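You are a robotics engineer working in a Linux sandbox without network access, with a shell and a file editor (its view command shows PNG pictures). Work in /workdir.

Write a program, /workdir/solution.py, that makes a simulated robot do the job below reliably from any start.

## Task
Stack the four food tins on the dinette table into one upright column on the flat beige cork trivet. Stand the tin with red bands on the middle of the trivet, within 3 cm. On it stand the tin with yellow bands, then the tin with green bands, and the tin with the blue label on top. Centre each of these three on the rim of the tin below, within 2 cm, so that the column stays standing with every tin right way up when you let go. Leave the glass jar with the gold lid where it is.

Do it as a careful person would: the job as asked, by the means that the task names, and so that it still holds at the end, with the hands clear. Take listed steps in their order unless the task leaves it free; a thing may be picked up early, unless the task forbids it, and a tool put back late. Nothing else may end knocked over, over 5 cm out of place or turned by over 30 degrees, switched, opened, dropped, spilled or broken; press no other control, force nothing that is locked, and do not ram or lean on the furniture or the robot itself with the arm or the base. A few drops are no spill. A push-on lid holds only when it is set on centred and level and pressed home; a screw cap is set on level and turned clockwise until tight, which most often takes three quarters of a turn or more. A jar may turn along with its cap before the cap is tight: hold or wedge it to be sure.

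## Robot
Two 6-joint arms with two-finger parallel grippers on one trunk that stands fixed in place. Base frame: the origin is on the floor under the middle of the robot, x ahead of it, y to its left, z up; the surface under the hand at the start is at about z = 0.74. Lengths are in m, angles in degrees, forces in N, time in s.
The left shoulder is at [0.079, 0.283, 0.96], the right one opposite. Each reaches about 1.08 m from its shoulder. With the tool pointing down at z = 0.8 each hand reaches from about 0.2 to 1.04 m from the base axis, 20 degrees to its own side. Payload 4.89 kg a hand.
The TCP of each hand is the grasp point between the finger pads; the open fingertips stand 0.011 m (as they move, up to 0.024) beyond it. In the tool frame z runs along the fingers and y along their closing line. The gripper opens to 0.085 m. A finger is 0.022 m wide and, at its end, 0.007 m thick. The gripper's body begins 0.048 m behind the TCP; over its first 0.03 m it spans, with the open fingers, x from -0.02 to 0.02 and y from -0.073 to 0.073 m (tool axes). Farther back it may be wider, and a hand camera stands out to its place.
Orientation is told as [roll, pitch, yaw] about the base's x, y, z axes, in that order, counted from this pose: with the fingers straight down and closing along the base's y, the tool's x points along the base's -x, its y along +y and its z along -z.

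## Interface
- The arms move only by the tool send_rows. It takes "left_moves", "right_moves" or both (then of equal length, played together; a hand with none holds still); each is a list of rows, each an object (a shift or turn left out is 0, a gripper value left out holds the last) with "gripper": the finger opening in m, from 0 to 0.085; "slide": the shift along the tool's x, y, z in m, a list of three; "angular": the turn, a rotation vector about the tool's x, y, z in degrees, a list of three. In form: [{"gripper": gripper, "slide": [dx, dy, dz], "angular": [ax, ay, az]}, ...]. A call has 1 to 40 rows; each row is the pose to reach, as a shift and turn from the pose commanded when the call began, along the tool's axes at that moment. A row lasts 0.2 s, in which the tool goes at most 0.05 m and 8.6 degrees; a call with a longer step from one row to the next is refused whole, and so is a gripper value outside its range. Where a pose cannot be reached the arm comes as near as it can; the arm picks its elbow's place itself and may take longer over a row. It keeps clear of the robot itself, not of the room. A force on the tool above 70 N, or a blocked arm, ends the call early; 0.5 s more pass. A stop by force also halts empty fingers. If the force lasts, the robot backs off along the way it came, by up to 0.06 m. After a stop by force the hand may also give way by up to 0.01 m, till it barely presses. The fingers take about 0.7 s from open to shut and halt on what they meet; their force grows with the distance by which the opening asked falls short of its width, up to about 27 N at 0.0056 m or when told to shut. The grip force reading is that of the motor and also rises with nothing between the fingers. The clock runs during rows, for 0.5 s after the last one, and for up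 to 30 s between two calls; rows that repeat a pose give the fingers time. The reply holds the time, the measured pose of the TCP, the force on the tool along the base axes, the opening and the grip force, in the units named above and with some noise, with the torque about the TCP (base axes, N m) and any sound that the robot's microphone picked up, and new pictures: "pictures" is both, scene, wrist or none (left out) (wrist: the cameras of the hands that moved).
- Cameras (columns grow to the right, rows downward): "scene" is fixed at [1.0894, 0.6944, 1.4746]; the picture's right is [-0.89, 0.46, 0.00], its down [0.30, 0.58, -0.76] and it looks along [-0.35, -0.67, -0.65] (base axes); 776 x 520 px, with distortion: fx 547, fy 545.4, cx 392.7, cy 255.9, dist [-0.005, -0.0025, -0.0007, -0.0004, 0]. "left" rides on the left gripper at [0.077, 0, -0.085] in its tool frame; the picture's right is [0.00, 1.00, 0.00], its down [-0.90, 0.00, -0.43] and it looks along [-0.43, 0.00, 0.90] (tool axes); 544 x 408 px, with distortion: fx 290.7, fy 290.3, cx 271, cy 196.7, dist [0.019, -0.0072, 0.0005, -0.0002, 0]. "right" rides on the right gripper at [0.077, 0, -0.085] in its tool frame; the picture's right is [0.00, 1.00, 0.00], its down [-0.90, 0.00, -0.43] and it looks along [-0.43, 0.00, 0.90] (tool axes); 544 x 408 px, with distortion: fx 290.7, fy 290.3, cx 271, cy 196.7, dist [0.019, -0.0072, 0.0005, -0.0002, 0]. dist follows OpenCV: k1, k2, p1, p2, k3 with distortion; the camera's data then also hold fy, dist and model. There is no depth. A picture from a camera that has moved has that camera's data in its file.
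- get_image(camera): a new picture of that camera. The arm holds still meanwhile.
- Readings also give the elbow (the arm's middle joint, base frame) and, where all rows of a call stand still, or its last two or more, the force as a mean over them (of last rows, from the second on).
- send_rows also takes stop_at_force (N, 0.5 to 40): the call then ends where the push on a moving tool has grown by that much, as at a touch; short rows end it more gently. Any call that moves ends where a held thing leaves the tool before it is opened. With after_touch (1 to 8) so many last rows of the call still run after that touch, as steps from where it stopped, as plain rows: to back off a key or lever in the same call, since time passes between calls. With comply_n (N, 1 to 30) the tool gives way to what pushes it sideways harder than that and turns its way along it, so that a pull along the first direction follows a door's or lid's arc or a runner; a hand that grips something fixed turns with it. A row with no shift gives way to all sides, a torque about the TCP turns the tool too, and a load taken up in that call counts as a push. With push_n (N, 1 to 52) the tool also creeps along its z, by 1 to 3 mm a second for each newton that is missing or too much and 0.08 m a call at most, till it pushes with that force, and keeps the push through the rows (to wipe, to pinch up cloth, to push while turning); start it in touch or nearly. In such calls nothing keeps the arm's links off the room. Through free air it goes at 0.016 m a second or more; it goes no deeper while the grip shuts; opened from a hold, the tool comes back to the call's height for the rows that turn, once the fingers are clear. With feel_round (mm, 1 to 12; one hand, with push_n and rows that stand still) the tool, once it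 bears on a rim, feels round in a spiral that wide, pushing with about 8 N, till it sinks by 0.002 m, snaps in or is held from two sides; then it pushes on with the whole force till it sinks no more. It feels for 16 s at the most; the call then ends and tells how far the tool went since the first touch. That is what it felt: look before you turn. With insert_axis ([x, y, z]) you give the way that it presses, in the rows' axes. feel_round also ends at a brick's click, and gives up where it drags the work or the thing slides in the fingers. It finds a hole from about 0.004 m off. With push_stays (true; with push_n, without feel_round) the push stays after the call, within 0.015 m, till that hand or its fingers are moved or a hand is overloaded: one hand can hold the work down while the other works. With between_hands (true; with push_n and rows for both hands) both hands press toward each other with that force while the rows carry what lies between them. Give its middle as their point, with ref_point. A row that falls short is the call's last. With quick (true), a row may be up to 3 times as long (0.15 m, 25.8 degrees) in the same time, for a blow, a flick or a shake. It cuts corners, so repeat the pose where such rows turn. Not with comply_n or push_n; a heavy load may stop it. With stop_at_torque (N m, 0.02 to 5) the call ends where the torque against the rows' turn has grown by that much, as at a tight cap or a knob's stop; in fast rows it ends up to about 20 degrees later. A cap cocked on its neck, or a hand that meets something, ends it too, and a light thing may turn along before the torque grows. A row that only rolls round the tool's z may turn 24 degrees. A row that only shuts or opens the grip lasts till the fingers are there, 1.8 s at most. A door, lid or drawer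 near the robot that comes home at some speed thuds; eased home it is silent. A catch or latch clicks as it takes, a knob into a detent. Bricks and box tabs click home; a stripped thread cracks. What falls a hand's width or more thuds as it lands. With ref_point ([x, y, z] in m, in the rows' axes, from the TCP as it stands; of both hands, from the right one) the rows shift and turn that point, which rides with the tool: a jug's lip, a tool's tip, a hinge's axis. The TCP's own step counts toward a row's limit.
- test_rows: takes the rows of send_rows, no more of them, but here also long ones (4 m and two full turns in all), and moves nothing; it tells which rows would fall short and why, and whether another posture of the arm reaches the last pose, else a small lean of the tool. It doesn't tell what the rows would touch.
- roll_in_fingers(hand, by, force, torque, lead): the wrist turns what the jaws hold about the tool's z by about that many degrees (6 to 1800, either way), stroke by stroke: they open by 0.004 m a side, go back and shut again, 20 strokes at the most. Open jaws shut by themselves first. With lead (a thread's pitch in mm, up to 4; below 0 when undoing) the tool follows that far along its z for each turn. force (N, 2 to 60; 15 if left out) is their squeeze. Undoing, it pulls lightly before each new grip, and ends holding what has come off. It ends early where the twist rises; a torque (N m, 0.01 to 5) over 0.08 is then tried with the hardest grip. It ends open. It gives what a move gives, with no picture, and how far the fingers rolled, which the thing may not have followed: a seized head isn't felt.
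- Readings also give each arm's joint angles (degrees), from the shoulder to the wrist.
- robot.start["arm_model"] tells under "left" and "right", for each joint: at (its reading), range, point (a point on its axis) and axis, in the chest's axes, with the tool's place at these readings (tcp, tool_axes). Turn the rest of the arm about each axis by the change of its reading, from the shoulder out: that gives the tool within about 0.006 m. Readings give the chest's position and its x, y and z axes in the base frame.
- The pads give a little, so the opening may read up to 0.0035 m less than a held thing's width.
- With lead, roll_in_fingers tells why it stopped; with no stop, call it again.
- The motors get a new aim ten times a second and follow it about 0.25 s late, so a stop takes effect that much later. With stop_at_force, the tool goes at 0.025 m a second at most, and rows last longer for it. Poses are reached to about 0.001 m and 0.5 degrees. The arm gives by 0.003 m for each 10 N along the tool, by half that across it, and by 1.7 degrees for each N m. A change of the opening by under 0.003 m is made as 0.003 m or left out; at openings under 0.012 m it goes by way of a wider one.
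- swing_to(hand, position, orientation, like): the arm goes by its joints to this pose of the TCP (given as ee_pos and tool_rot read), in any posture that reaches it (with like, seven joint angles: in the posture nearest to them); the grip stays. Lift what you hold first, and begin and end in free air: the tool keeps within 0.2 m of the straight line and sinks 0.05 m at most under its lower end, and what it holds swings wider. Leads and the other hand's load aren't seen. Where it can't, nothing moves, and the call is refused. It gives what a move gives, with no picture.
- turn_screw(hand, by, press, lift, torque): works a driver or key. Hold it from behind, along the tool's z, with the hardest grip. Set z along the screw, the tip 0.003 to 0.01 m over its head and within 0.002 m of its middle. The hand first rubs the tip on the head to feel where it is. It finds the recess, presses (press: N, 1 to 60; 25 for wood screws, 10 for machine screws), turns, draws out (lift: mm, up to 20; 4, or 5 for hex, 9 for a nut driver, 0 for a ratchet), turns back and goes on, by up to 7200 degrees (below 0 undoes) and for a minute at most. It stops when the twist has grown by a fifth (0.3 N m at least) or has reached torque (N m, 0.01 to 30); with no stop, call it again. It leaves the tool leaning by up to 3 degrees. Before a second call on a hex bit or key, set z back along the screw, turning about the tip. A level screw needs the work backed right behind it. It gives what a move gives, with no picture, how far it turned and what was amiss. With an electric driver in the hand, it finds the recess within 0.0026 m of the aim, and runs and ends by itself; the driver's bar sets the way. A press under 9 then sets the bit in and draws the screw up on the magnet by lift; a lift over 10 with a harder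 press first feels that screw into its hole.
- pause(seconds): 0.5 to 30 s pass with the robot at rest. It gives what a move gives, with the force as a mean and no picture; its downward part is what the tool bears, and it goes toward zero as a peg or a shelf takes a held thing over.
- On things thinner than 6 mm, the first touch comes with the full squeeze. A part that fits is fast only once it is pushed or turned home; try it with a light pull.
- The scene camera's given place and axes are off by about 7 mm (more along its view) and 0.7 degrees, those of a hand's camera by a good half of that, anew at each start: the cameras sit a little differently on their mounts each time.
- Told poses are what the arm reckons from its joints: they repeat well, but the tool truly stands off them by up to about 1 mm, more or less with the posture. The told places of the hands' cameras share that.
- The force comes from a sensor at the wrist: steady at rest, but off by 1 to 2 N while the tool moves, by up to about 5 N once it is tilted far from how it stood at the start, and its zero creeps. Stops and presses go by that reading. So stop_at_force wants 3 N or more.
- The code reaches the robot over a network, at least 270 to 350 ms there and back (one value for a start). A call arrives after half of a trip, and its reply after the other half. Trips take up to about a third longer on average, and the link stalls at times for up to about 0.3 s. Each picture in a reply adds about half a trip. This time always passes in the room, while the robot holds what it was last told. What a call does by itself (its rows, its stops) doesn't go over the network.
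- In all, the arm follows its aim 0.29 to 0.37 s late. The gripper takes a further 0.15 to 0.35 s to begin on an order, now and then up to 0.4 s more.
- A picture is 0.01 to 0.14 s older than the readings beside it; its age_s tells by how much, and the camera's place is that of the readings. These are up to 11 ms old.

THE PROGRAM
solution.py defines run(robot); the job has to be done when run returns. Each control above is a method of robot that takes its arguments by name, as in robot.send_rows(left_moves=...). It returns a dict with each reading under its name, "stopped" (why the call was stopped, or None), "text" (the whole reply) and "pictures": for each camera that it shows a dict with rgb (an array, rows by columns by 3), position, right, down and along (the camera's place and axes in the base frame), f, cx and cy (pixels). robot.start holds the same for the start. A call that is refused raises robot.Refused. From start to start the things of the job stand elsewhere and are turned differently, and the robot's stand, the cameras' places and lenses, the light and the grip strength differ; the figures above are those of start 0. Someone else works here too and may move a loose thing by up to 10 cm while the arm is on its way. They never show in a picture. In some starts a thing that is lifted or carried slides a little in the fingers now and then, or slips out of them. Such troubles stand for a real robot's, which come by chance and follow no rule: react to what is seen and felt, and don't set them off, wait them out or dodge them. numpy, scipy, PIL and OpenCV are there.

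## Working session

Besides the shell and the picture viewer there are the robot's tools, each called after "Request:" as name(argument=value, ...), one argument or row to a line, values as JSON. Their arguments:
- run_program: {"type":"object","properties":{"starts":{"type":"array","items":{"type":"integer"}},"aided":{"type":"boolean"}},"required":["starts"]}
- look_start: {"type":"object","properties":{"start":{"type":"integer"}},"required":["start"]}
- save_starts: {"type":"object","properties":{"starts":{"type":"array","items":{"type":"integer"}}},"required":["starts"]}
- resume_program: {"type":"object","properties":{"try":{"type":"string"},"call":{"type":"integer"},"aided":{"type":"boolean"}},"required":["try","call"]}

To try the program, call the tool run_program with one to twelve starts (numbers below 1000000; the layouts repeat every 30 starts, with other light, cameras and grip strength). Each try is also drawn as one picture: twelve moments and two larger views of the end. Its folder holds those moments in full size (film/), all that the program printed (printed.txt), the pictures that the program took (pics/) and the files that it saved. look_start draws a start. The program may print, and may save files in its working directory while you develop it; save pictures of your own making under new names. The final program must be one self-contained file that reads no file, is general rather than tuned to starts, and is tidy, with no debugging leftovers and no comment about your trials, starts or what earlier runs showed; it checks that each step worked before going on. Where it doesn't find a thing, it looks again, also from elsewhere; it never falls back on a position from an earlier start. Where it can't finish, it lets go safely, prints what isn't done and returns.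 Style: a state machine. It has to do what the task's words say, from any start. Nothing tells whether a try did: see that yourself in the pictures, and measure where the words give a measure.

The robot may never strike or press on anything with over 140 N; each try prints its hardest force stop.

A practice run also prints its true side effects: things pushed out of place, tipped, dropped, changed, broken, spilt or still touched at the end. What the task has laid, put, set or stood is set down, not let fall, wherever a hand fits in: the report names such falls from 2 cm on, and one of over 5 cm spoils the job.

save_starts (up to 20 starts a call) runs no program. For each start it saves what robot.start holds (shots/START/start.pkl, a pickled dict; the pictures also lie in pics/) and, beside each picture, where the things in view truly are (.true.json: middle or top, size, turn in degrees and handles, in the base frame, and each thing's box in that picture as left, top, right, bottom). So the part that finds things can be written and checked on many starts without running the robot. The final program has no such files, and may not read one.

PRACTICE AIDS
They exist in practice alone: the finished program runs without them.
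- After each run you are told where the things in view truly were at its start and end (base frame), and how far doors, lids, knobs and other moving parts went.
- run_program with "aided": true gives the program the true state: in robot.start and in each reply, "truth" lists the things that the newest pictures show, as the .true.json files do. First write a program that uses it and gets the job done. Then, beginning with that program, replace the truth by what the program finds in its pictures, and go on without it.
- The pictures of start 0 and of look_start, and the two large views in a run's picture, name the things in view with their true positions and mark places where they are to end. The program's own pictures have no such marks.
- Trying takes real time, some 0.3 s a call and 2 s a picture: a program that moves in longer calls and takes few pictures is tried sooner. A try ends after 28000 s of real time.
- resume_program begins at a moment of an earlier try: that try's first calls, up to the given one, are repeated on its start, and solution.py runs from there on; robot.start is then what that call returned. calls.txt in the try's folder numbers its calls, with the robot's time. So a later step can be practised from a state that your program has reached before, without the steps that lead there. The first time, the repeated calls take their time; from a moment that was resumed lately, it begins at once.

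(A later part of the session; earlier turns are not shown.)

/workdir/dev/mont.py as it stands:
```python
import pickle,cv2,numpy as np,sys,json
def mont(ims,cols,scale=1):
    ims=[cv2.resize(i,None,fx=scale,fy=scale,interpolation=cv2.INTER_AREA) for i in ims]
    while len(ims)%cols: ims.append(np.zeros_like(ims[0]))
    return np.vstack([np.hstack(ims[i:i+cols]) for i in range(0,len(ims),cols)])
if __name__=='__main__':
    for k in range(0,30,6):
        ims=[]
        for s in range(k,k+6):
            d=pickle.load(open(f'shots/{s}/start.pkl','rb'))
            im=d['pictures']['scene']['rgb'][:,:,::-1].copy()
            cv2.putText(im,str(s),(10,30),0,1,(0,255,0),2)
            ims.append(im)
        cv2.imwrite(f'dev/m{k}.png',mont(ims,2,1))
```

View /workdir/dev/m0.png

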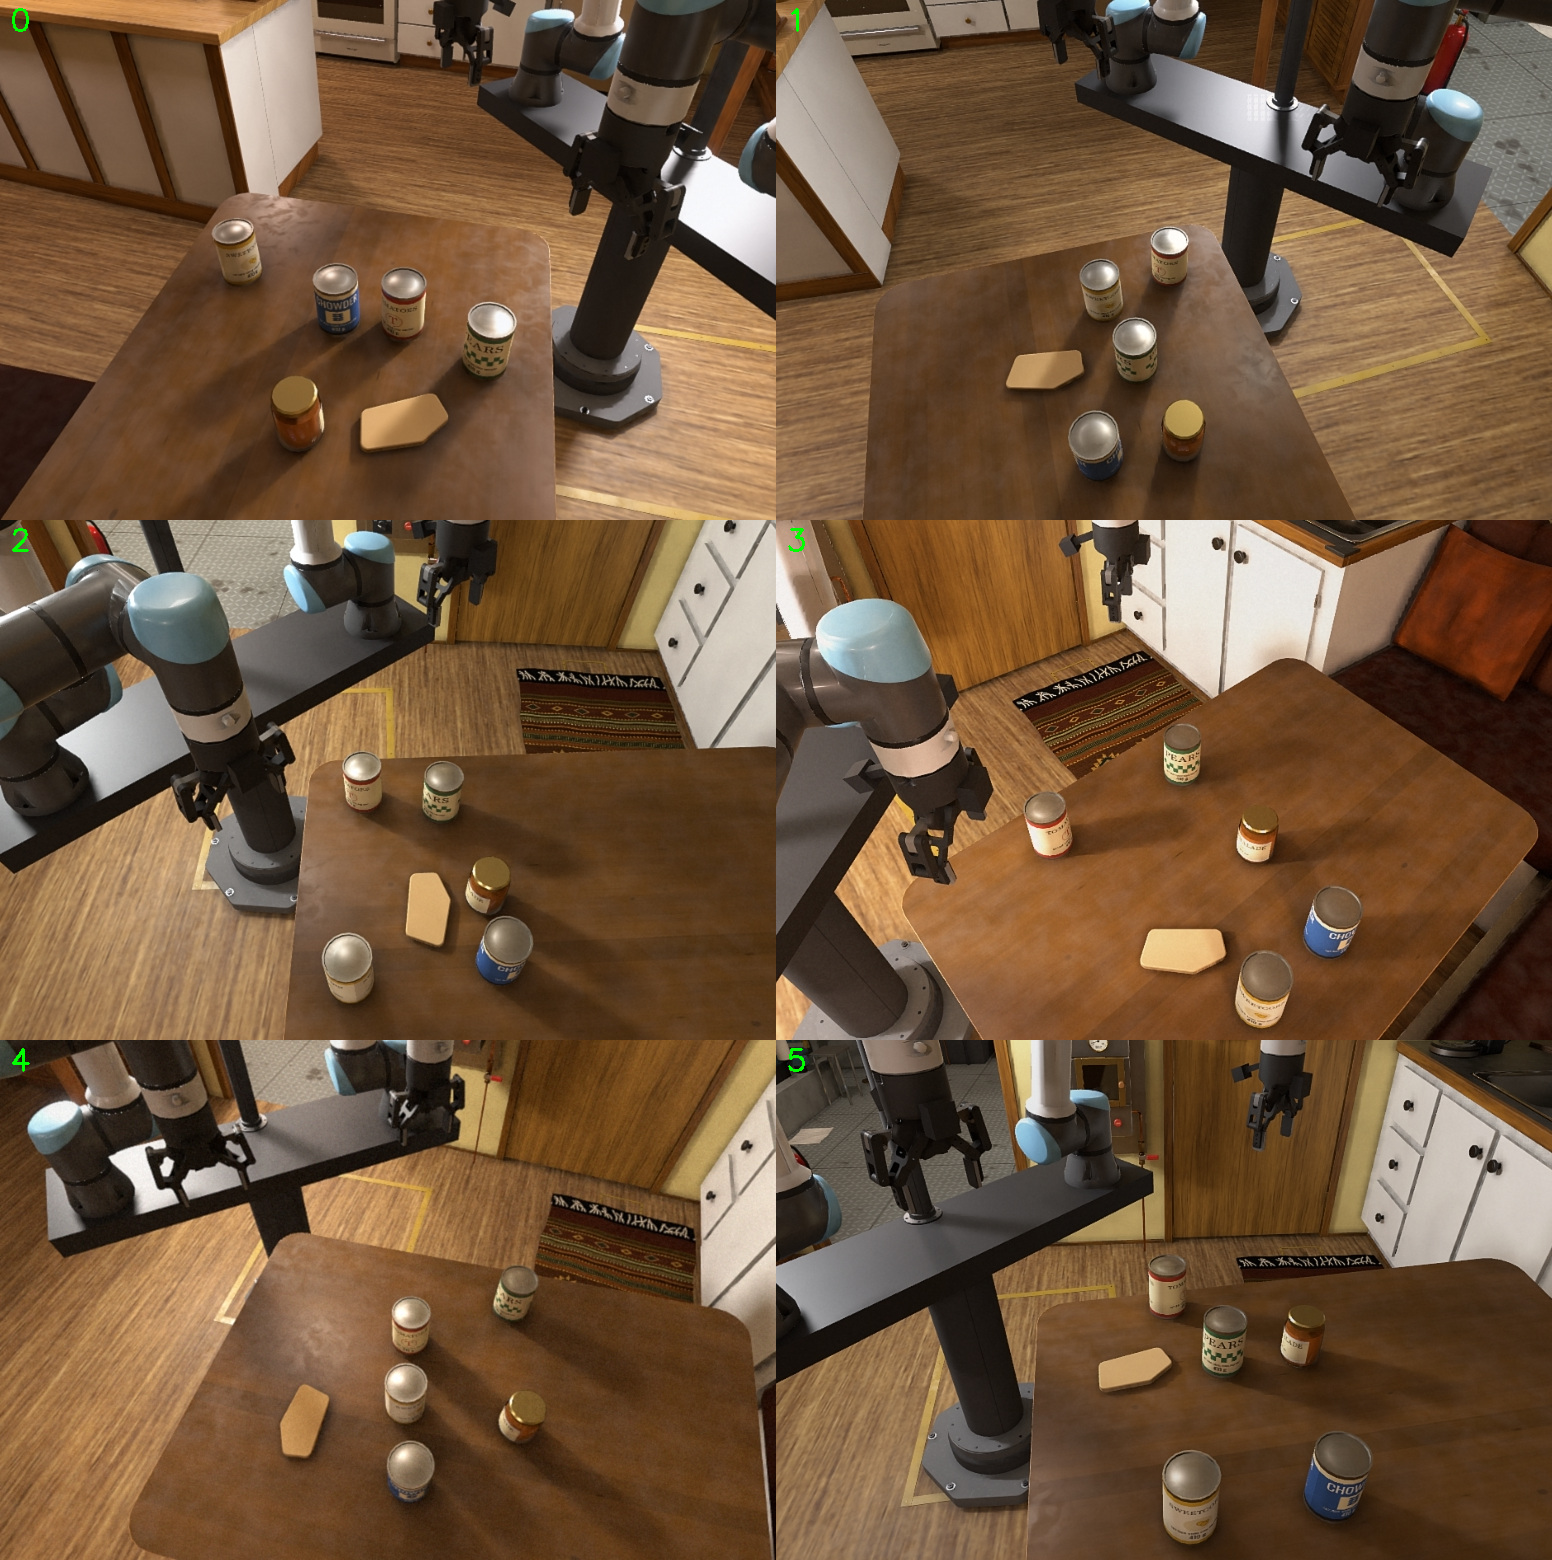

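View /workdir/dev/m6.png

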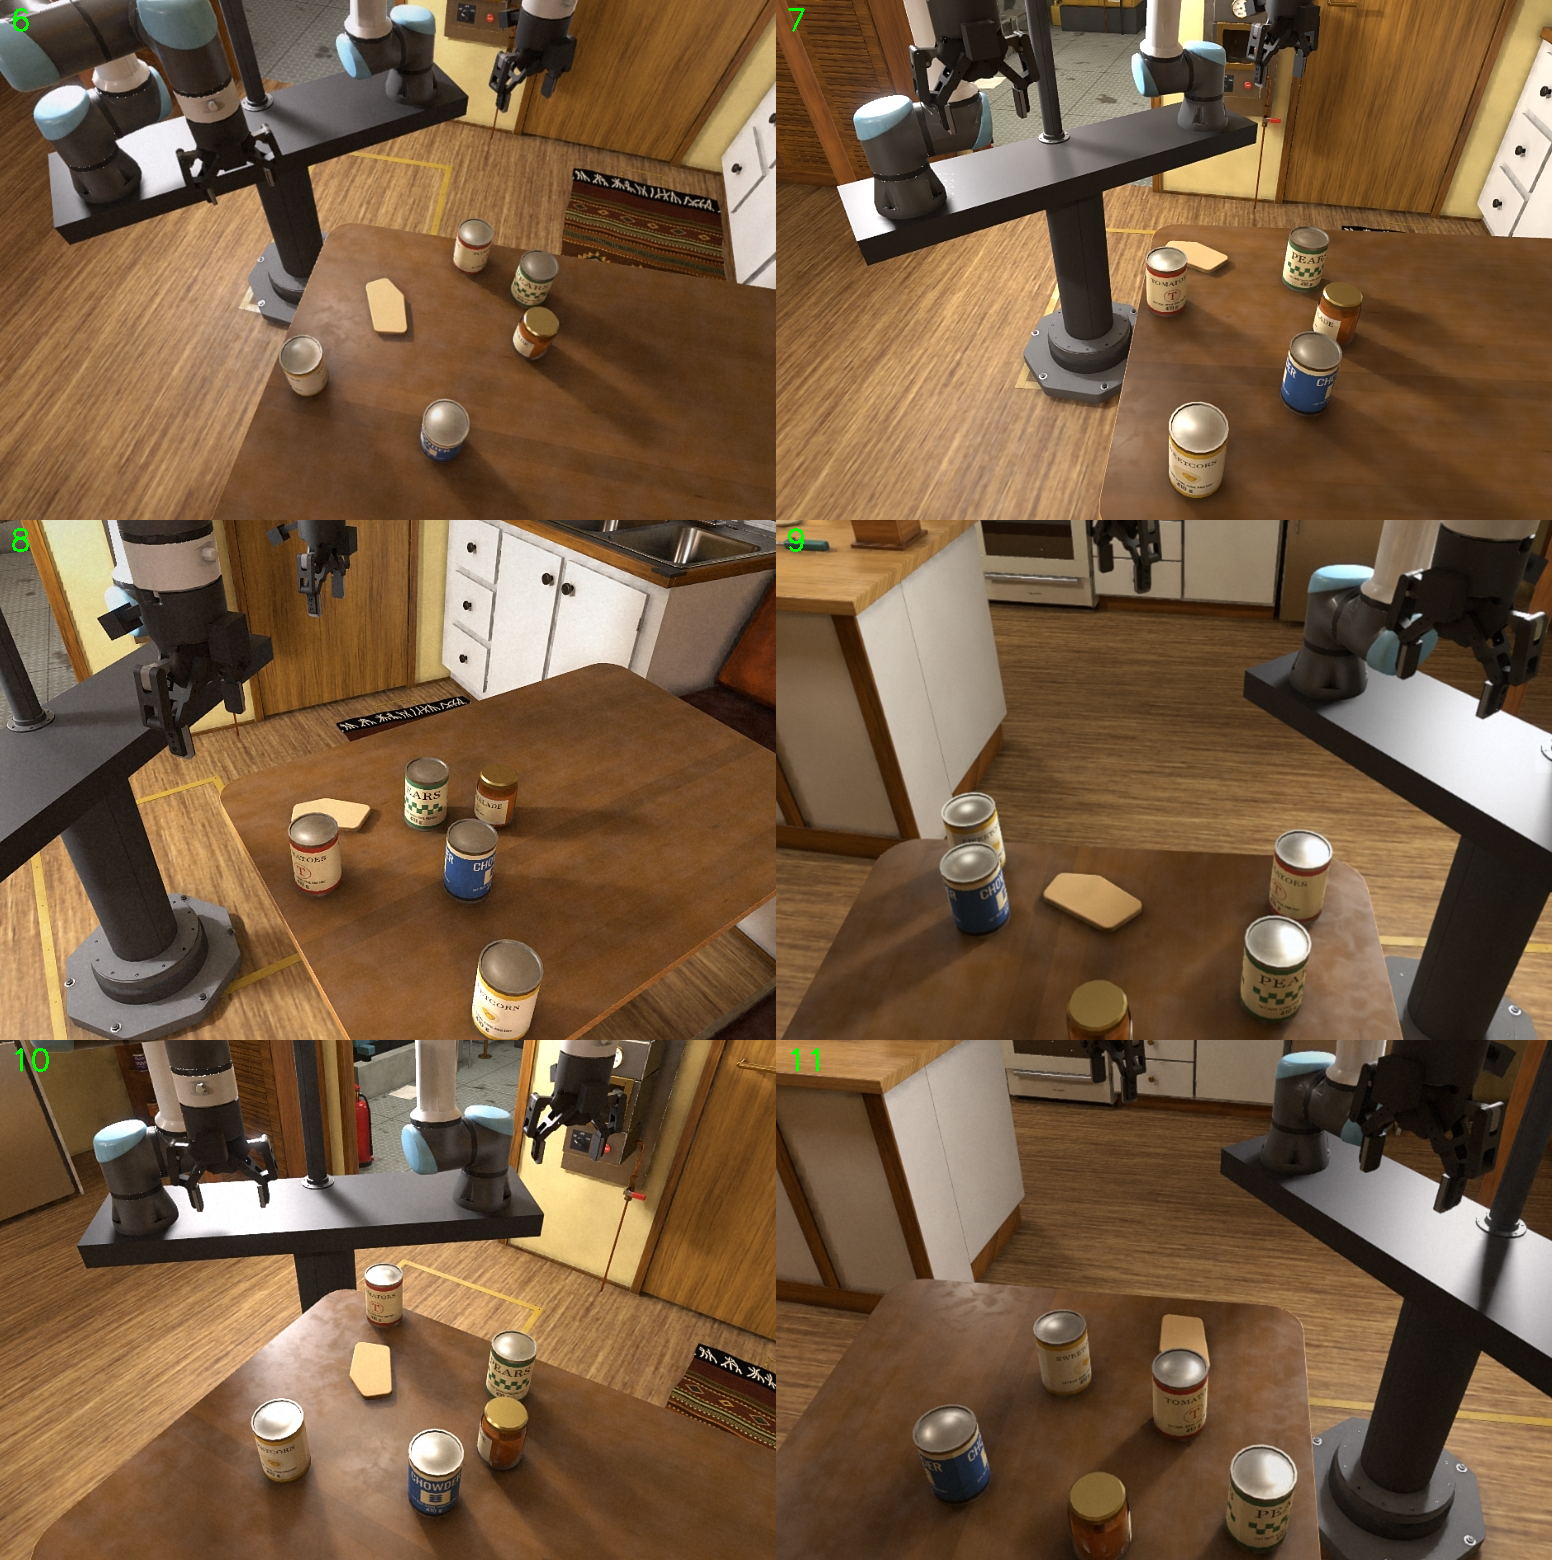

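```bash
cd /workdir; cat > dev/crops.py <<'E'
import pickle,cv2,numpy as np,json
from mont import mont
ims=[]
for s in [0,3,4,6,8,9,11,15,21,24]:
    d=pickle.load(open(f'shots/{s}/start.pkl','rb'))
    im=cv2.copyMakeBorder(d['pictures']['scene']['rgb'][:,:,::-1].copy(),60,60,60,60,0)
    for t in sorted(json.load(open(f'shots/{s}/pics/000_scene.true.json'))['things'],key=lambda t:t['name']):
        if 'tin' not in t['name']: continue
        l,tp,r,b=t['box']; cx,cy=(l+r)//2+60,(tp+b)//2+60
        ims.append(cv2.resize(im[cy-55:cy+55,cx-42:cx+42],None,fx=2.2,fy=2.2,interpolation=cv2.INTER_CUBIC))
cv2.imwrite('dev/a.png',mont(ims,8))
ims=[]
for s in [1,2,4]:
    d=pickle.load(open(f'shots/{s}/start.pkl','rb'))
    for c in ['left','right']: ims.append(d['pictures'][c]['rgb'][:,:,::-1].copy())
cv2.imwrite('dev/b.png',mont(ims,2))
E
python3 dev/crops.py
```

```text
(no output)
```

View /workdir/dev/a.png

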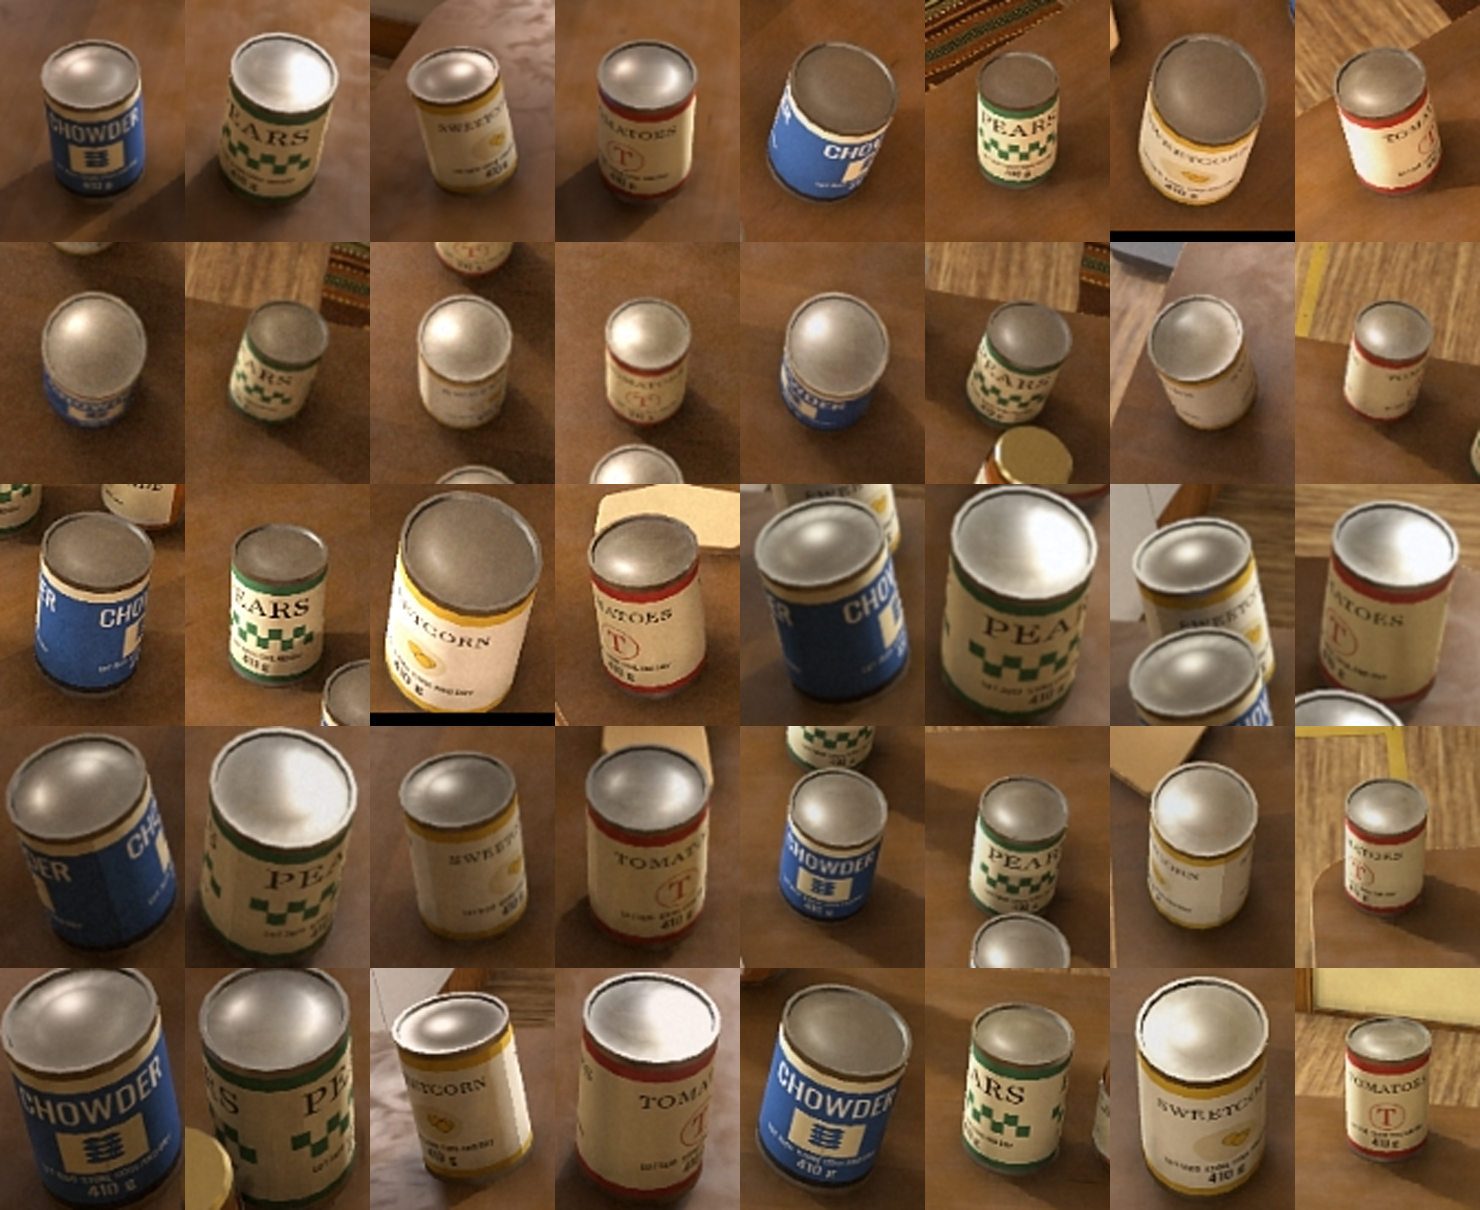

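View /workdir/dev/b.png

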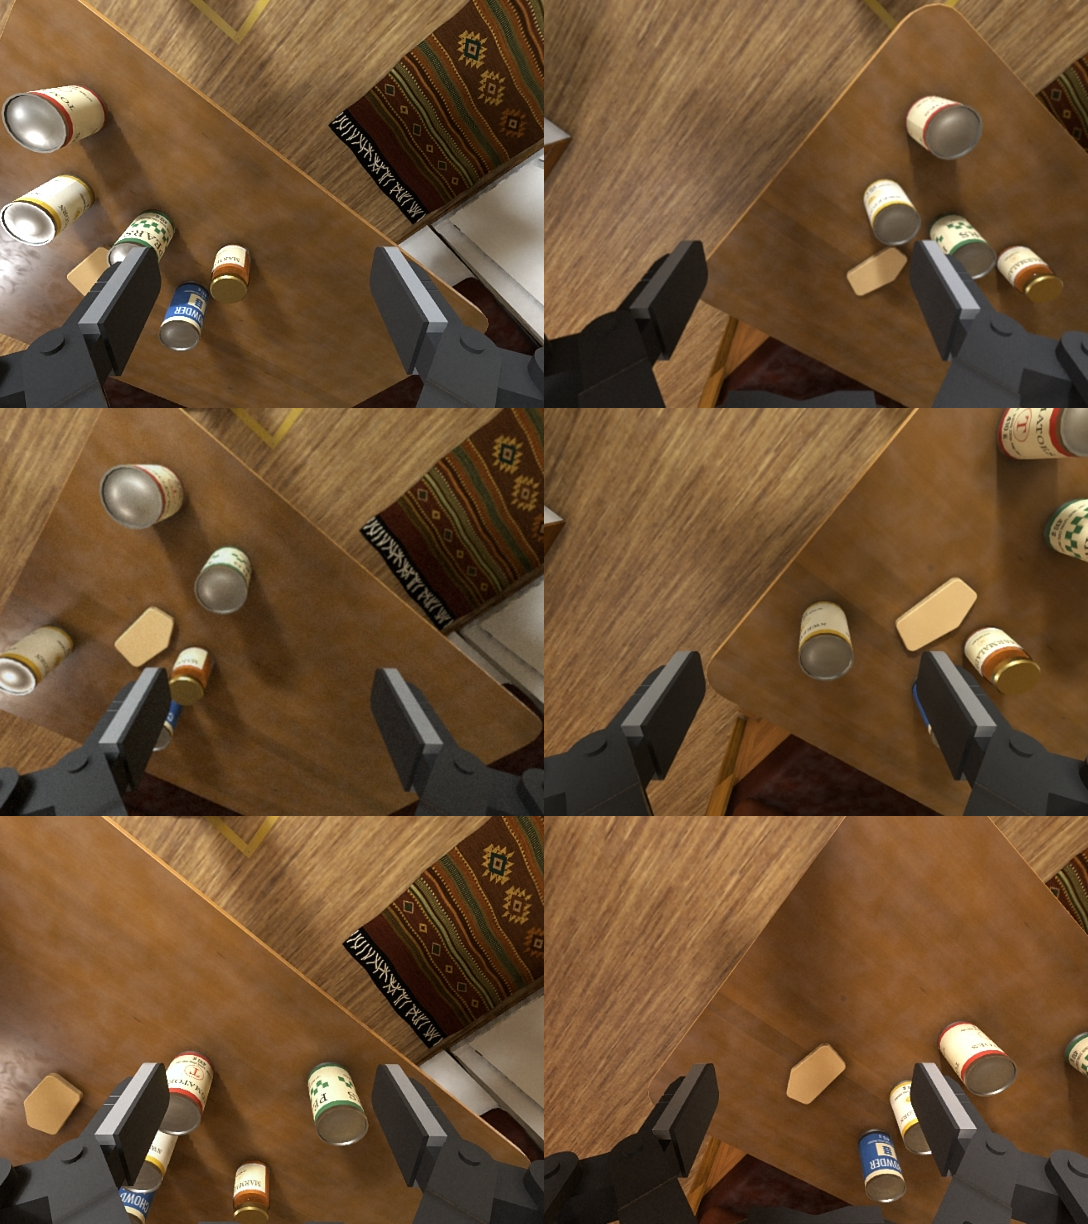

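```bash
cd /workdir; cat > dev/common.py <<'E'
import json,pickle,numpy as np,cv2
def truth(s):
    T={}
    for c in ['scene','left','right']:
        for t in json.load(open(f'/workdir/shots/{s}/pics/000_{c}.true.json'))['things']: T.setdefault(t['name'],t)
    return T
def start(s): return pickle.load(open(f'/workdir/shots/{s}/start.pkl','rb'))
E
cd dev; python3 - <<'E'
from common import *
for s in range(30):
    T=truth(s); T.update(truth(s+30) if s<10 else {})
    o=[]
    for n in ['cork trivet','tomatoes tin','sweetcorn tin','pears tin','chowder tin']:
        c=T[n]['centre']; o.append(f"{n[:4]} L{np.hypot(c[0]-.06,c[1]-.42):.2f} R{np.hypot(c[0]-.06,c[1]+.42):.2f}")
    P=np.array([t['centre'][:2] for n,t in T.items() if 'cork' not in n]); D=np.linalg.norm(P[:,None]-P,axis=2)+np.eye(len(P))
    print(s,' | '.join(o),f"gap {D.min():.3f} tri {np.linalg.norm(P-T['cork trivet']['centre'][:2],axis=1).min():.3f}")
a=start(8)['pictures']['scene']['rgb'][0:260,70:380,::-1]; b=start(3)['pictures']['scene']['rgb'][110:370,0:310,::-1]
c=np.hstack([a,b]); c=(255*(c/255.)**0.6).astype(np.uint8)
cv2.imwrite('a.png',cv2.resize(c,None,fx=2,fy=2,interpolation=cv2.INTER_CUBIC))
E
```

```text
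0 cork L0.83 R1.10 | toma L0.78 R0.91 | swee L1.09 R0.98 | pear L0.66 R0.94 | chow L0.89 R0.96 gap 0.115 tri 0.183
1 cork L0.93 R0.93 | toma L0.62 R0.69 | swee L0.77 R0.77 | pear L0.77 R0.91 | chow L0.92 R1.08 gap 0.153 tri 0.170
2 cork L0.80 R0.79 | toma L0.54 R0.63 | swee L0.92 R0.72 | pear L0.59 R0.79 | chow L0.92 R0.93 gap 0.159 tri 0.149
3 cork L0.86 R0.84 | toma L0.53 R0.74 | swee L1.01 R0.93 | pear L0.68 R1.05 | chow L1.04 R1.08 gap 0.165 tri 0.147
4 cork L0.94 R0.79 | toma L0.74 R0.86 | swee L0.89 R0.92 | pear L0.70 R1.04 | chow L1.03 R1.02 gap 0.142 tri 0.197
5 cork L0.71 R0.70 | toma L0.55 R0.77 | swee L1.01 R0.87 | pear L0.74 R0.86 | chow L1.05 R1.05 gap 0.148 tri 0.162
6 cork L0.71 R0.76 | toma L0.60 R0.90 | swee L0.89 R0.72 | pear L0.71 R1.03 | chow L0.98 R0.99 gap 0.123 tri 0.217
7 cork L0.61 R0.66 | toma L0.77 R0.65 | swee L1.12 R0.89 | pear L0.71 R0.88 | chow L0.99 R0.95 gap 0.155 tri 0.164
8 cork L0.68 R0.68 | toma L0.81 R0.64 | swee L1.15 R0.92 | pear L0.79 R0.84 | chow L0.95 R0.88 gap 0.123 tri 0.156
9 cork L0.92 R0.68 | toma L0.64 R0.56 | swee L1.11 R0.76 | pear L0.68 R0.72 | chow L1.07 R0.81 gap 0.111 tri 0.153
10 cork L0.62 R0.73 | toma L0.47 R0.66 | swee L0.86 R0.79 | pear L0.61 R0.95 | chow L0.83 R0.98 gap 0.132 tri 0.159
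11 cork L0.72 R0.60 | toma L0.71 R0.75 | swee L0.89 R0.76 | pear L0.64 R0.89 | chow L1.00 R0.98 gap 0.190 tri 0.160
12 cork L0.88 R0.89 | toma L0.71 R0.63 | swee L1.11 R0.97 | pear L0.62 R0.86 | chow L0.97 R1.05 gap 0.269 tri 0.166
13 cork L0.85 R0.73 | toma L0.67 R0.71 | swee L1.01 R0.86 | pear L0.60 R0.88 | chow L0.99 R1.05 gap 0.162 tri 0.169
14 cork L0.78 R0.74 | toma L0.61 R0.83 | swee L0.91 R0.76 | pear L0.72 R0.95 | chow L1.10 R1.06 gap 0.137 tri 0.138
15 cork L0.83 R0.67 | toma L0.53 R0.62 | swee L0.98 R0.76 | pear L0.70 R0.79 | chow L0.84 R0.80 gap 0.152 tri 0.143
16 cork L0.97 R1.01 | toma L0.84 R0.72 | swee L1.13 R0.93 | pear L0.78 R0.94 | chow L1.15 R1.06 gap 0.161 tri 0.185
17 cork L0.79 R0.77 | toma L0.75 R0.65 | swee L0.91 R0.76 | pear L0.82 R0.88 | chow L0.97 R0.96 gap 0.096 tri 0.110
18 cork L0.89 R0.77 | toma L0.59 R0.67 | swee L1.06 R0.93 | pear L0.72 R0.91 | chow L0.89 R0.98 gap 0.174 tri 0.189
19 cork L0.76 R0.67 | toma L0.63 R0.67 | swee L0.92 R0.74 | pear L0.76 R0.93 | chow L1.08 R1.06 gap 0.267 tri 0.141
20 cork L0.85 R0.70 | toma L0.66 R0.57 | swee L1.01 R0.75 | pear L0.70 R0.76 | chow L1.00 R0.93 gap 0.191 tri 0.170
21 cork L0.92 R0.75 | toma L0.68 R0.83 | swee L1.08 R0.82 | pear L0.88 R0.95 | chow L1.02 R1.01 gap 0.141 tri 0.164
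22 cork L0.80 R0.64 | toma L0.64 R0.60 | swee L1.08 R0.78 | pear L0.71 R0.80 | chow L1.03 R0.94 gap 0.144 tri 0.157
23 cork L0.80 R0.62 | toma L0.54 R0.51 | swee L0.92 R0.68 | pear L0.62 R0.67 | chow L0.91 R0.81 gap 0.155 tri 0.123
24 cork L0.77 R0.72 | toma L0.61 R0.78 | swee L1.06 R0.96 | pear L0.83 R0.97 | chow L1.04 R1.15 gap 0.218 tri 0.197
25 cork L0.99 R0.83 | toma L0.67 R0.68 | swee L0.92 R0.68 | pear L0.75 R0.92 | chow L1.12 R0.94 gap 0.241 tri 0.135
26 cork L0.85 R0.82 | toma L0.56 R0.74 | swee L1.02 R0.84 | pear L0.71 R1.00 | chow L0.98 R1.04 gap 0.147 tri 0.198
27 cork L0.64 R0.76 | toma L0.78 R0.77 | swee L0.96 R0.91 | pear L0.76 R0.99 | chow L1.06 R1.13 gap 0.186 tri 0.154
28 cork L1.05 R0.98 | toma L0.77 R0.71 | swee L1.05 R0.86 | pear L0.68 R0.82 | chow L0.93 R0.96 gap 0.168 tri 0.134
29 cork L0.75 R0.93 | toma L0.56 R0.82 | swee L0.96 R0.93 | pear L0.68 R1.00 | chow L0.94 R1.04 gap 0.154 tri 0.143
```

View /workdir/dev/a.png

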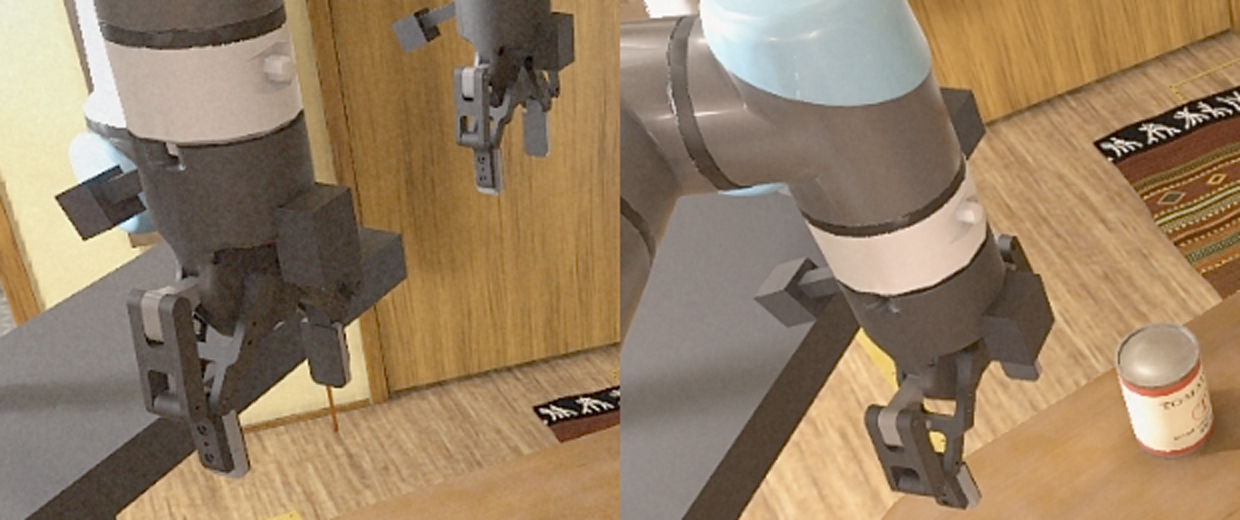

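```bash
cd /workdir; cat > dev/motion.py <<'E'
import numpy as np
from scipy.spatial.transform import Rotation

TABLE_Z = 0.74
TIN_R, TIN_H = 0.037, 0.11
OPEN = 0.085
DOWN = np.diag([-1.0, 1.0, -1.0])
BLOCKED = 100.0


def axes_of(poses):
    """Tool axes (as columns) of poses [x, y, z, heading, lean], closing line level."""
    poses = np.asarray(poses, float)
    c, s = np.cos(poses[..., 3]), np.sin(poses[..., 3])
    cl, sl = np.cos(poses[..., 4]), np.sin(poses[..., 4])
    return np.stack([np.stack([-c * cl, -s * cl, -sl], -1),
                     np.stack([-s, c, 0 * c], -1),
                     np.stack([c * sl, s * sl, -cl], -1)], -1)


def shifted(pose, along=0.0, up=0.0):
    out = np.array(pose, float)
    out[..., :3] += along * axes_of(out)[..., 2]
    out[..., 2] += up
    return out


def line(a, b, n=8):
    return np.linspace(a, b, n)


HAND_BALLS = np.array(
    [[0, s * y, z, r] for s in (-1, 1) for y, z, r in
     [(0.045, 0.001, 0.013), (0.050, -0.022, 0.016), (0.054, -0.045, 0.021), (0.05, -0.07, 0.025)]]
    + [[0, 0, -0.085, 0.037], [0, 0, -0.13, 0.043], [0, 0, -0.185, 0.045], [0, 0, -0.25, 0.055],
       [0.085, 0, -0.095, 0.026], [-0.048, 0, -0.095, 0.034]])


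class Arm:
    def __init__(self, robot, side):
        self.robot, self.side = robot, side
        model = robot.start["arm_model"][side]
        at = np.array(model["point"]) + robot.start["chest position"]
        across = np.array(model["axis"][1])
        in_plane = lambda v: np.linalg.norm(v - (v @ across) * across)
        self.base = at[0]
        self.upper, self.fore = in_plane(at[3] - at[1]), in_plane(at[4] - at[3])
        self.offset = (at[5] - at[0]) @ across
        self.wrist = abs((at[6] - at[5]) @ model["axis"][5])
        self.tool = (np.array(model["tcp"]) - model["point"][5]) @ model["tool_axes"][2]
        self.note(robot.start)

    def note(self, reply):
        self.pos = np.array(reply[self.side + "_ee_pos"])
        self.axes = Rotation.from_euler("xyz", reply[self.side + "_tool_rot"], degrees=True).as_matrix() @ DOWN
        self.width = reply[self.side + "_grip_width"]
        self.force = np.array(reply[self.side + "_contact_force"])

    @property
    def pose(self):
        heading = np.arctan2(-self.axes[0, 1], self.axes[1, 1])
        return np.r_[self.pos, heading, np.arctan2(-self.axes[2, 0], -self.axes[2, 2])]

    def posture(self, poses):
        axes = axes_of(poses)
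        z = axes[..., 2]
        hub = poses[..., :3] - self.tool * z
        rel = hub - self.base
        radius = np.maximum(np.hypot(rel[..., 0], rel[..., 1]), 0.15)
        turn = np.arctan2(rel[..., 1], rel[..., 0]) - np.arcsin(self.offset / radius)
        out = np.stack([np.cos(turn), np.sin(turn), 0 * turn], -1)
        across = np.stack([-np.sin(turn), np.cos(turn), 0 * turn], -1)
        link = np.cross(z, across)
        bend = np.linalg.norm(link, axis=-1)
        link /= np.maximum(bend, 1e-6)[..., None]
        knuckle = hub - self.wrist * link
        tip = knuckle - self.offset * across
        ahead, rise = ((tip - self.base) * out).sum(-1), tip[..., 2] - self.base[2]
        span = np.hypot(ahead, rise)
        lift = np.arctan2(rise, ahead) + np.arccos(np.clip(
            (span ** 2 + self.upper ** 2 - self.fore ** 2) / (2 * span * self.upper), -1, 1))
        elbow = self.base + self.upper * (np.cos(lift)[..., None] * out + np.sin(lift)[..., None] * [0, 0, 1])
        roll = np.arctan2((axes[..., 1] * link).sum(-1), -(axes[..., 0] * link).sum(-1))
        links = [(elbow + self.offset * across, 0.07), (elbow, 0.07), (tip, 0.06), (knuckle, 0.055),
                 ((tip + knuckle) / 2, 0.045), ((hub + knuckle) / 2, 0.045)]
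        links += [(elbow + k * (tip - elbow), 0.048) for k in (0.2, 0.4, 0.6, 0.8)]
        hand = poses[..., None, :3] + np.einsum("...ij,kj->...ki", axes, HAND_BALLS[:, :3])
        centres = np.concatenate([hand, np.stack([p for p, _ in links], -2)], -2)
        radii = np.r_[HAND_BALLS[:, 3], [r for _, r in links]]
        spare = self.upper + self.fore - span
        awkward = (ramp(ahead, 0.26, 0.17) + ramp(np.abs(roll), 2.3, 2.95) + ramp(bend, 0.5, 0.25)
                   + ramp(hub[..., 0], 0.3, 0.2))
        return centres, radii, ramp(spare, 0.04, 0.0006) + awkward

    def strain(self, poses, obstacles, load=None):
        poses = np.asarray(poses, float)
        centres, radii, cost = self.posture(poses)
        gap = (centres[..., 2] - radii).min(-1) - TABLE_Z
        for x, y, low, high, r in obstacles:
            side = np.hypot(centres[..., 0] - x, centres[..., 1] - y) - r
            over = np.maximum(centres[..., 2] - high, low - centres[..., 2])
            gap = np.minimum(gap, (outside(side, over) - radii).min(-1))
        cost = cost + 3 * ramp(gap, 0.045, 0.006)
        if load is not None:
            mid = poses[..., :3] + axes_of(poses) @ load
            for x, y, low, high, r in obstacles:
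                side = np.hypot(mid[..., 0] - x, mid[..., 1] - y) - r - TIN_R
                over = np.maximum(mid[..., 2] - high, low - mid[..., 2]) - TIN_H / 2
                cost = cost + 3 * ramp(outside(side, 1.6 * over), 0.04, 0.008)
        return cost

    def route(self, goal, obstacles, load=None, ground=None):
        start, rng = self.pose, np.random.default_rng(0)
        knots = np.linspace(0, 1, 5)
        share = np.linspace(0, 1, 41)
        blend = np.stack([np.interp(share, knots, row) for row in np.eye(5)], 1)
        for _ in range(3):
            blend[1:-1] = (blend[:-2] + blend[1:-1] + blend[2:]) / 3
        straight = line(start, goal, 5)

        def judge(vias):
            paths = blend @ vias
            steps = np.linalg.norm(np.diff(paths[..., :3], axis=1), axis=-1)
            turns = np.abs(np.diff(paths[..., 3:], axis=1)).sum((1, 2))
            cost = self.strain(paths, obstacles, load)
            total = steps.sum(1) + 0.05 * turns + 3 * cost.mean(1)
            if load is not None:
                mid = paths[..., :3] + axes_of(paths) @ load
                foot = mid[..., 2] - TIN_H / 2 - TABLE_Z
                risk = 4 * foot + 20 * ramp(foot, 0.025, 0.005)
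                for x, y, low, high, r in obstacles:
                    if high > TABLE_Z + 0.03:
                        risk += 3 * (np.hypot(mid[..., 0] - x, mid[..., 1] - y) < r + TIN_R + 0.01)
                total += (risk[:, 1:] * steps).sum(1)
            return total, cost[:, 3:-3].max(1)

        pool = np.repeat(straight[None], 240, 0)
        top = max(start[2], goal[2])
        pool[1:, 1:4, 2] = np.where(rng.random((239, 1)) < 0.5, top + rng.uniform(0, 0.3, (239, 1)), pool[1:, 1:4, 2])
        pool[1:, 1:4, :2] += rng.normal(0, 0.1, (239, 1, 2))
        for spread in (0.06, 0.04, 0.03, 0.02, 0.01, 0.005, 0):
            total, worst = judge(pool)
            order = np.argsort(total)[:12]
            best, blocked = pool[order[0]], worst[order[0]] >= BLOCKED
            pool = np.repeat(pool[order], 12, 0)
            noise = rng.normal(0, spread, (144, 3, 5)) * [1, 1, 1, 3, 0 if load is not None else 2]
            noise[::12] = 0
            pool[:, 1:4] += noise
        return None if blocked else blend @ best

    def follow(self, path, stride=0.04, grip=None, ease=True, **options):
        path = np.vstack([self.pose, np.reshape(path, (-1, 5))])
        change = np.diff(path, axis=0)
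        need = np.maximum(np.linalg.norm(change[:, :3], axis=1) / stride,
                          np.degrees(np.linalg.norm(change[:, 3:], axis=1)) / 7)
        marks = np.r_[0, np.cumsum(need + 1e-9)]
        count = int(np.ceil(marks[-1])) + (4 if ease else 0)
        pace = np.minimum(np.arange(1, count + 1), np.arange(count, 0, -1)).clip(0, 3 if ease else 1)
        stops = np.cumsum(pace) / pace.sum() * marks[-1]
        poses = np.stack([np.interp(stops, marks, column) for column in path.T], 1)
        for first in range(0, count, 40):
            part = poses[first:first + 40]
            slides = (part[:, :3] - self.pos) @ self.axes
            turns = Rotation.from_matrix(self.axes.T @ axes_of(part)).as_rotvec(degrees=True)
            rows = [{"slide": s.tolist(), "angular": t.tolist()} for s, t in zip(slides, turns)]
            if grip is not None:
                rows[0]["gripper"] = grip
            reply = self.send(rows, **options)
            if reply["stopped"]:
                break
        return reply

    def send(self, rows, **options):
        reply = self.robot.send_rows(**{self.side + "_moves": rows}, **options)
        self.note(reply)
        return reply

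    def grip(self, width, **options):
        return self.send([{"gripper": width}], **options)


def ramp(value, easy, limit):
    """0 on the easy side, rising to 1 at the limit, and past BLOCKED beyond it."""
    part = np.maximum((value - easy) / (limit - easy), 0)
    return np.where(part > 1, BLOCKED * part, part ** 2)


def outside(side, over):
    return np.hypot(np.maximum(side, 0), np.maximum(over, 0)) + np.minimum(np.maximum(side, over), 0)
E
cat > dev/aided.py <<'E'

NAMES = {"tomatoes tin": "red", "sweetcorn tin": "yellow", "pears tin": "green", "chowder tin": "blue", "cork trivet": "trivet"}
LEANS = np.radians([0, 10, 20, 30, 38, 44, 50, 55])

def depth(lean):
    return np.minimum(0.032, (0.04 - TIN_R * np.sin(lean)) / np.cos(lean))

def stances(arm, xy, foot, obstacles):
    turn = np.radians(np.arange(-90, 91, 10))
    poses = np.zeros((len(LEANS), len(turn), 5))
    poses[..., :2] = xy
    poses[..., 2] = (foot + TIN_H - depth(LEANS))[:, None]
    poses[..., 3] = np.arctan2(*(xy - arm.base[:2])[::-1]) + turn
    poses[..., 4] = LEANS[:, None]
    around = np.stack([poses, shifted(poses, -0.04), shifted(poses, -0.08), shifted(poses, up=0.03)])
    cost = arm.strain(around, obstacles).max(0) + 0.1 * turn ** 2
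    k = cost.argmin(1)
    return cost.min(1), poses[np.arange(len(LEANS)), k]

def run(robot):
    import time
    arms = [Arm(robot, s) for s in ("left", "right")]
    things = {}
    def see(r):
        for t in r.get("truth") or []:
            n = NAMES.get(t["name"], "jar")
            new = np.r_[t["centre"][:2], t["foot_top_z"][0]]
            if n in things and np.linalg.norm(new - things[n]) > 0.005: print("   moved", n, things[n], new, t["tilt"])
            things[n] = new
    def obst(*skip):
        return [(p[0], p[1], p[2], p[2] + (0.012 if n == "trivet" else 0.11), 0.075 if n == "trivet" else 0.037) for n, p in things.items() if n not in skip]
    def tell(what, arm, r, goal=None):
        see(r)
        print(f"{r['t']:.1f} {what} {arm.side} stop={r['stopped']} w={arm.width} gf={r[arm.side+'_grasp_force']} F={arm.force} T={r[arm.side+'_ft_torque']}",
              "" if goal is None else ("err", np.round((arm.pose - goal) * [1e3, 1e3, 1e3, 57, 57], 1)))
        extra = [l for l in r["text"].split("\n") if not l.startswith(("left_", "right_", "t:", "chest"))]
        if extra: print("    ", extra)
    def go(arm, goal, load=None, skip=(), **kw):
        t0 = time.process_time()
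        path = arm.route(goal, obst(*skip), load)
        print("   route", round(time.process_time() - t0, 2), None if path is None else np.round(path[::10, :3], 2).tolist())
        r = arm.follow(path, 0.04 if load is None else 0.03, **kw); tell("go", arm, r, goal)
    def park(arm, **kw):
        p = np.array([0.45, np.sign(arm.base[1]) * 0.45, 1.24])
        go(arm, np.r_[p, np.arctan2(*(things["trivet"] - p)[1::-1]), np.radians(30)], **kw)
    see(robot.start)
    for a in arms: park(a, pictures="both")
    below, last = "trivet", None
    for name in ("red", "yellow", "green", "blue"):
        goal = things[below] + [0, 0, 0.012 if below == "trivet" else 0.11]
        best = None
        for arm in arms:
            c1, p1 = stances(arm, things[name][:2], things[name][2], obst(name))
            c2, p2 = stances(arm, goal[:2], goal[2], obst(name))
            c = c1 + c2 + 0.5 * (LEANS - 0.35) ** 2
            k = c.argmin()
            if best is None or c[k] < best[0]: best = c[k], arm, p1[k], p2[k]
        c, arm, pick, place = best
        print(name, round(c, 2), arm.side, np.degrees(pick[3:]), np.degrees(place[3:]))
        if c > BLOCKED: return
        if last is not None and last is not arm: park(last)
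        last = arm
        for attempt in range(4):
            pick[:2] = things[name][:2]
            go(arm, shifted(pick, -0.08), pictures="both")
            if np.linalg.norm(pick[:2] - things[name][:2]) > 0.002: continue
            tell("down", arm, arm.follow(pick, 0.02, pictures="wrist"), pick)
            tell("grip", arm, arm.grip(0.0, pictures="wrist"), pick)
            load = arm.axes.T @ (things[name] + [0, 0, 0.055] - arm.pos)
            tell("lift", arm, arm.follow(shifted(pick, up=0.03), 0.015, pictures="both"), shifted(pick, up=0.03))
            if arm.width > 0.06:
                goal = things[below] + [0, 0, 0.012 if below == "trivet" else 0.11]
                place[:2] = goal[:2]
                go(arm, shifted(place, up=0.025), load, (name,), pictures="both")
                if arm.width > 0.06: break
            tell("open", arm, arm.grip(OPEN, pictures="both"))
        place[:2] = things[below][:2]
        tell("aim", arm, arm.follow(shifted(place, up=0.02), 0.02))
        tell("set", arm, arm.follow(shifted(place, up=-0.01), 0.0015, ease=False, stop_at_force=4, pictures="both"), place)
        tell("open", arm, arm.grip(OPEN))
        tell("back", arm, arm.follow(shifted(arm.pose, -0.08), 0.02, pictures="both"))
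        below = name
    park(last, pictures="both")
E
cat dev/motion.py dev/aided.py > solution.py
```

```text
(no output)
```

Request:
run_program(
  starts=[5],
  aided=true,
)

```text
start 5: the program crashed; ended at 194 s after 55 calls; force stops 0; side effects: tomatoes tin1 tipped; pears tin1 tipped; chowder tin1 tipped; sweetcorn tin1 tipped; pears tin1 on the floor; scrub pad was pushed out of place; picture: runs/003_start5/film.png
truly, at the start (base frame, m): tomatoes tin middle [0.549, 0.176, 0.795], turned 19.0 degrees; cork trivet middle [0.628, -0.004, 0.746], turned 66.0 degrees; sweetcorn tin middle [0.89, -0.162, 0.795], turned -33.0 degrees; pears tin middle [0.735, 0.118, 0.795], turned 121.0 degrees; chowder tin middle [1.021, -0.004, 0.795], turned 158.0 degrees; marmalade jar middle [0.83, 0.231, 0.79], turned -45.0 degrees
truly, at the end (base frame, m): tomatoes tin middle [0.669, -0.043, 0.775], turned -96.0 degrees; cork trivet middle [0.571, -0.021, 0.746], turned 70.0 degrees; sweetcorn tin middle [0.556, 0.121, 0.775], turned -165.0 degrees; pears tin middle [0.173, 0.487, 0.035], turned 73.0 degrees; chowder tin middle [0.771, 0.004, 0.775], turned -157.0 degrees
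] T=[0.09, -0.18, 0.09] ('err', array([ -2.3,  -1.7, -16.5,   0.6,  -0.3]))
     ["right joints allow a turn about the tool's z of: [170.0, -170.0]", 'stopped in row 4 (right hand): the held thing left the tool; the commanded pose is now the measured one']
   moved red [ 0.682 -0.033  0.731] [ 0.669 -0.043  0.729] 90
   moved trivet [ 0.6   -0.021  0.74 ] [ 0.571 -0.021  0.74 ] 0
169.3 open right stop=None w=0.0847 gf=0.1 F=[ 0.2 -0.2 -2.5] T=[0.14, -0.28, 0.09] 
     ["right joints allow a turn about the tool's z of: [170.0, -170.0]"]
   route 0.25 [[0.74, -0.01, 0.85], [0.59, -0.11, 1.07], [0.61, -0.12, 1.01], [0.61, -0.11, 1.0], [0.71, -0.02, 0.88]]
174.9 go right stop=None w=0.0847 gf=0.0 F=[ 0.1  0.  -1.9] T=[0.09, -0.19, 0.07] ('err', array([-0.4,  0.4, -0.3,  0.1,  0. ]))
     ["right joints allow a turn about the tool's z of: [170.0, -170.0]"]
177.9 down right stop=None w=0.0847 gf=0.0 F=[ 1.2  0.  -1.9] T=[0.09, -0.1, 0.11] ('err', array([-0.1, -0.6,  0.5,  0.1,  0. ]))
     ["right joints allow a turn about the tool's z of: [170.0, -170.0]"]
180.4 grip right stop=None w=0.0 gf=18.1 F=[ 0.8  0.2 -2. ] T=[0.08, -0.17, 0.08] ('err', array([ 0. , -0.5,  0.3, -0.1,  0. ]))
     ["right joints allow a turn about the tool's z of: [170.0, -170.0]"]
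182.8 lift right stop=None w=0.0 gf=17.3 F=[ 0.4 -0.2 -2.6] T=[0.17, -0.24, 0.06] ('err', array([ 0.4, -0.1, -0.1, -0. , -0. ]))
     ["right joints allow a turn about the tool's z of: [170.0, -170.0]"]
185.1 open right stop=None w=0.0851 gf=0.0 F=[ 0.4 -0.2 -2.8] T=[0.17, -0.24, 0.06] 
     ["right joints allow a turn about the tool's z of: [170.0, -170.0]"]
Traceback (most recent call last):
  File "solution.py", line 267, in run
    tell("aim", arm, arm.follow(shifted(place, up=0.02), 0.02))
                     ~~~~~~~~~~^^^^^^^^^^^^^^^^^^^^^^^^^^^^^^^
  File "solution.py", line 168, in follow
    reply = self.send(rows, **options)
  File "solution.py", line 174, in send
    reply = self.robot.send_rows(**{self.side + "_moves": rows}, **options)
Refused: row 1 steps farther than a row can; nothing moved
```

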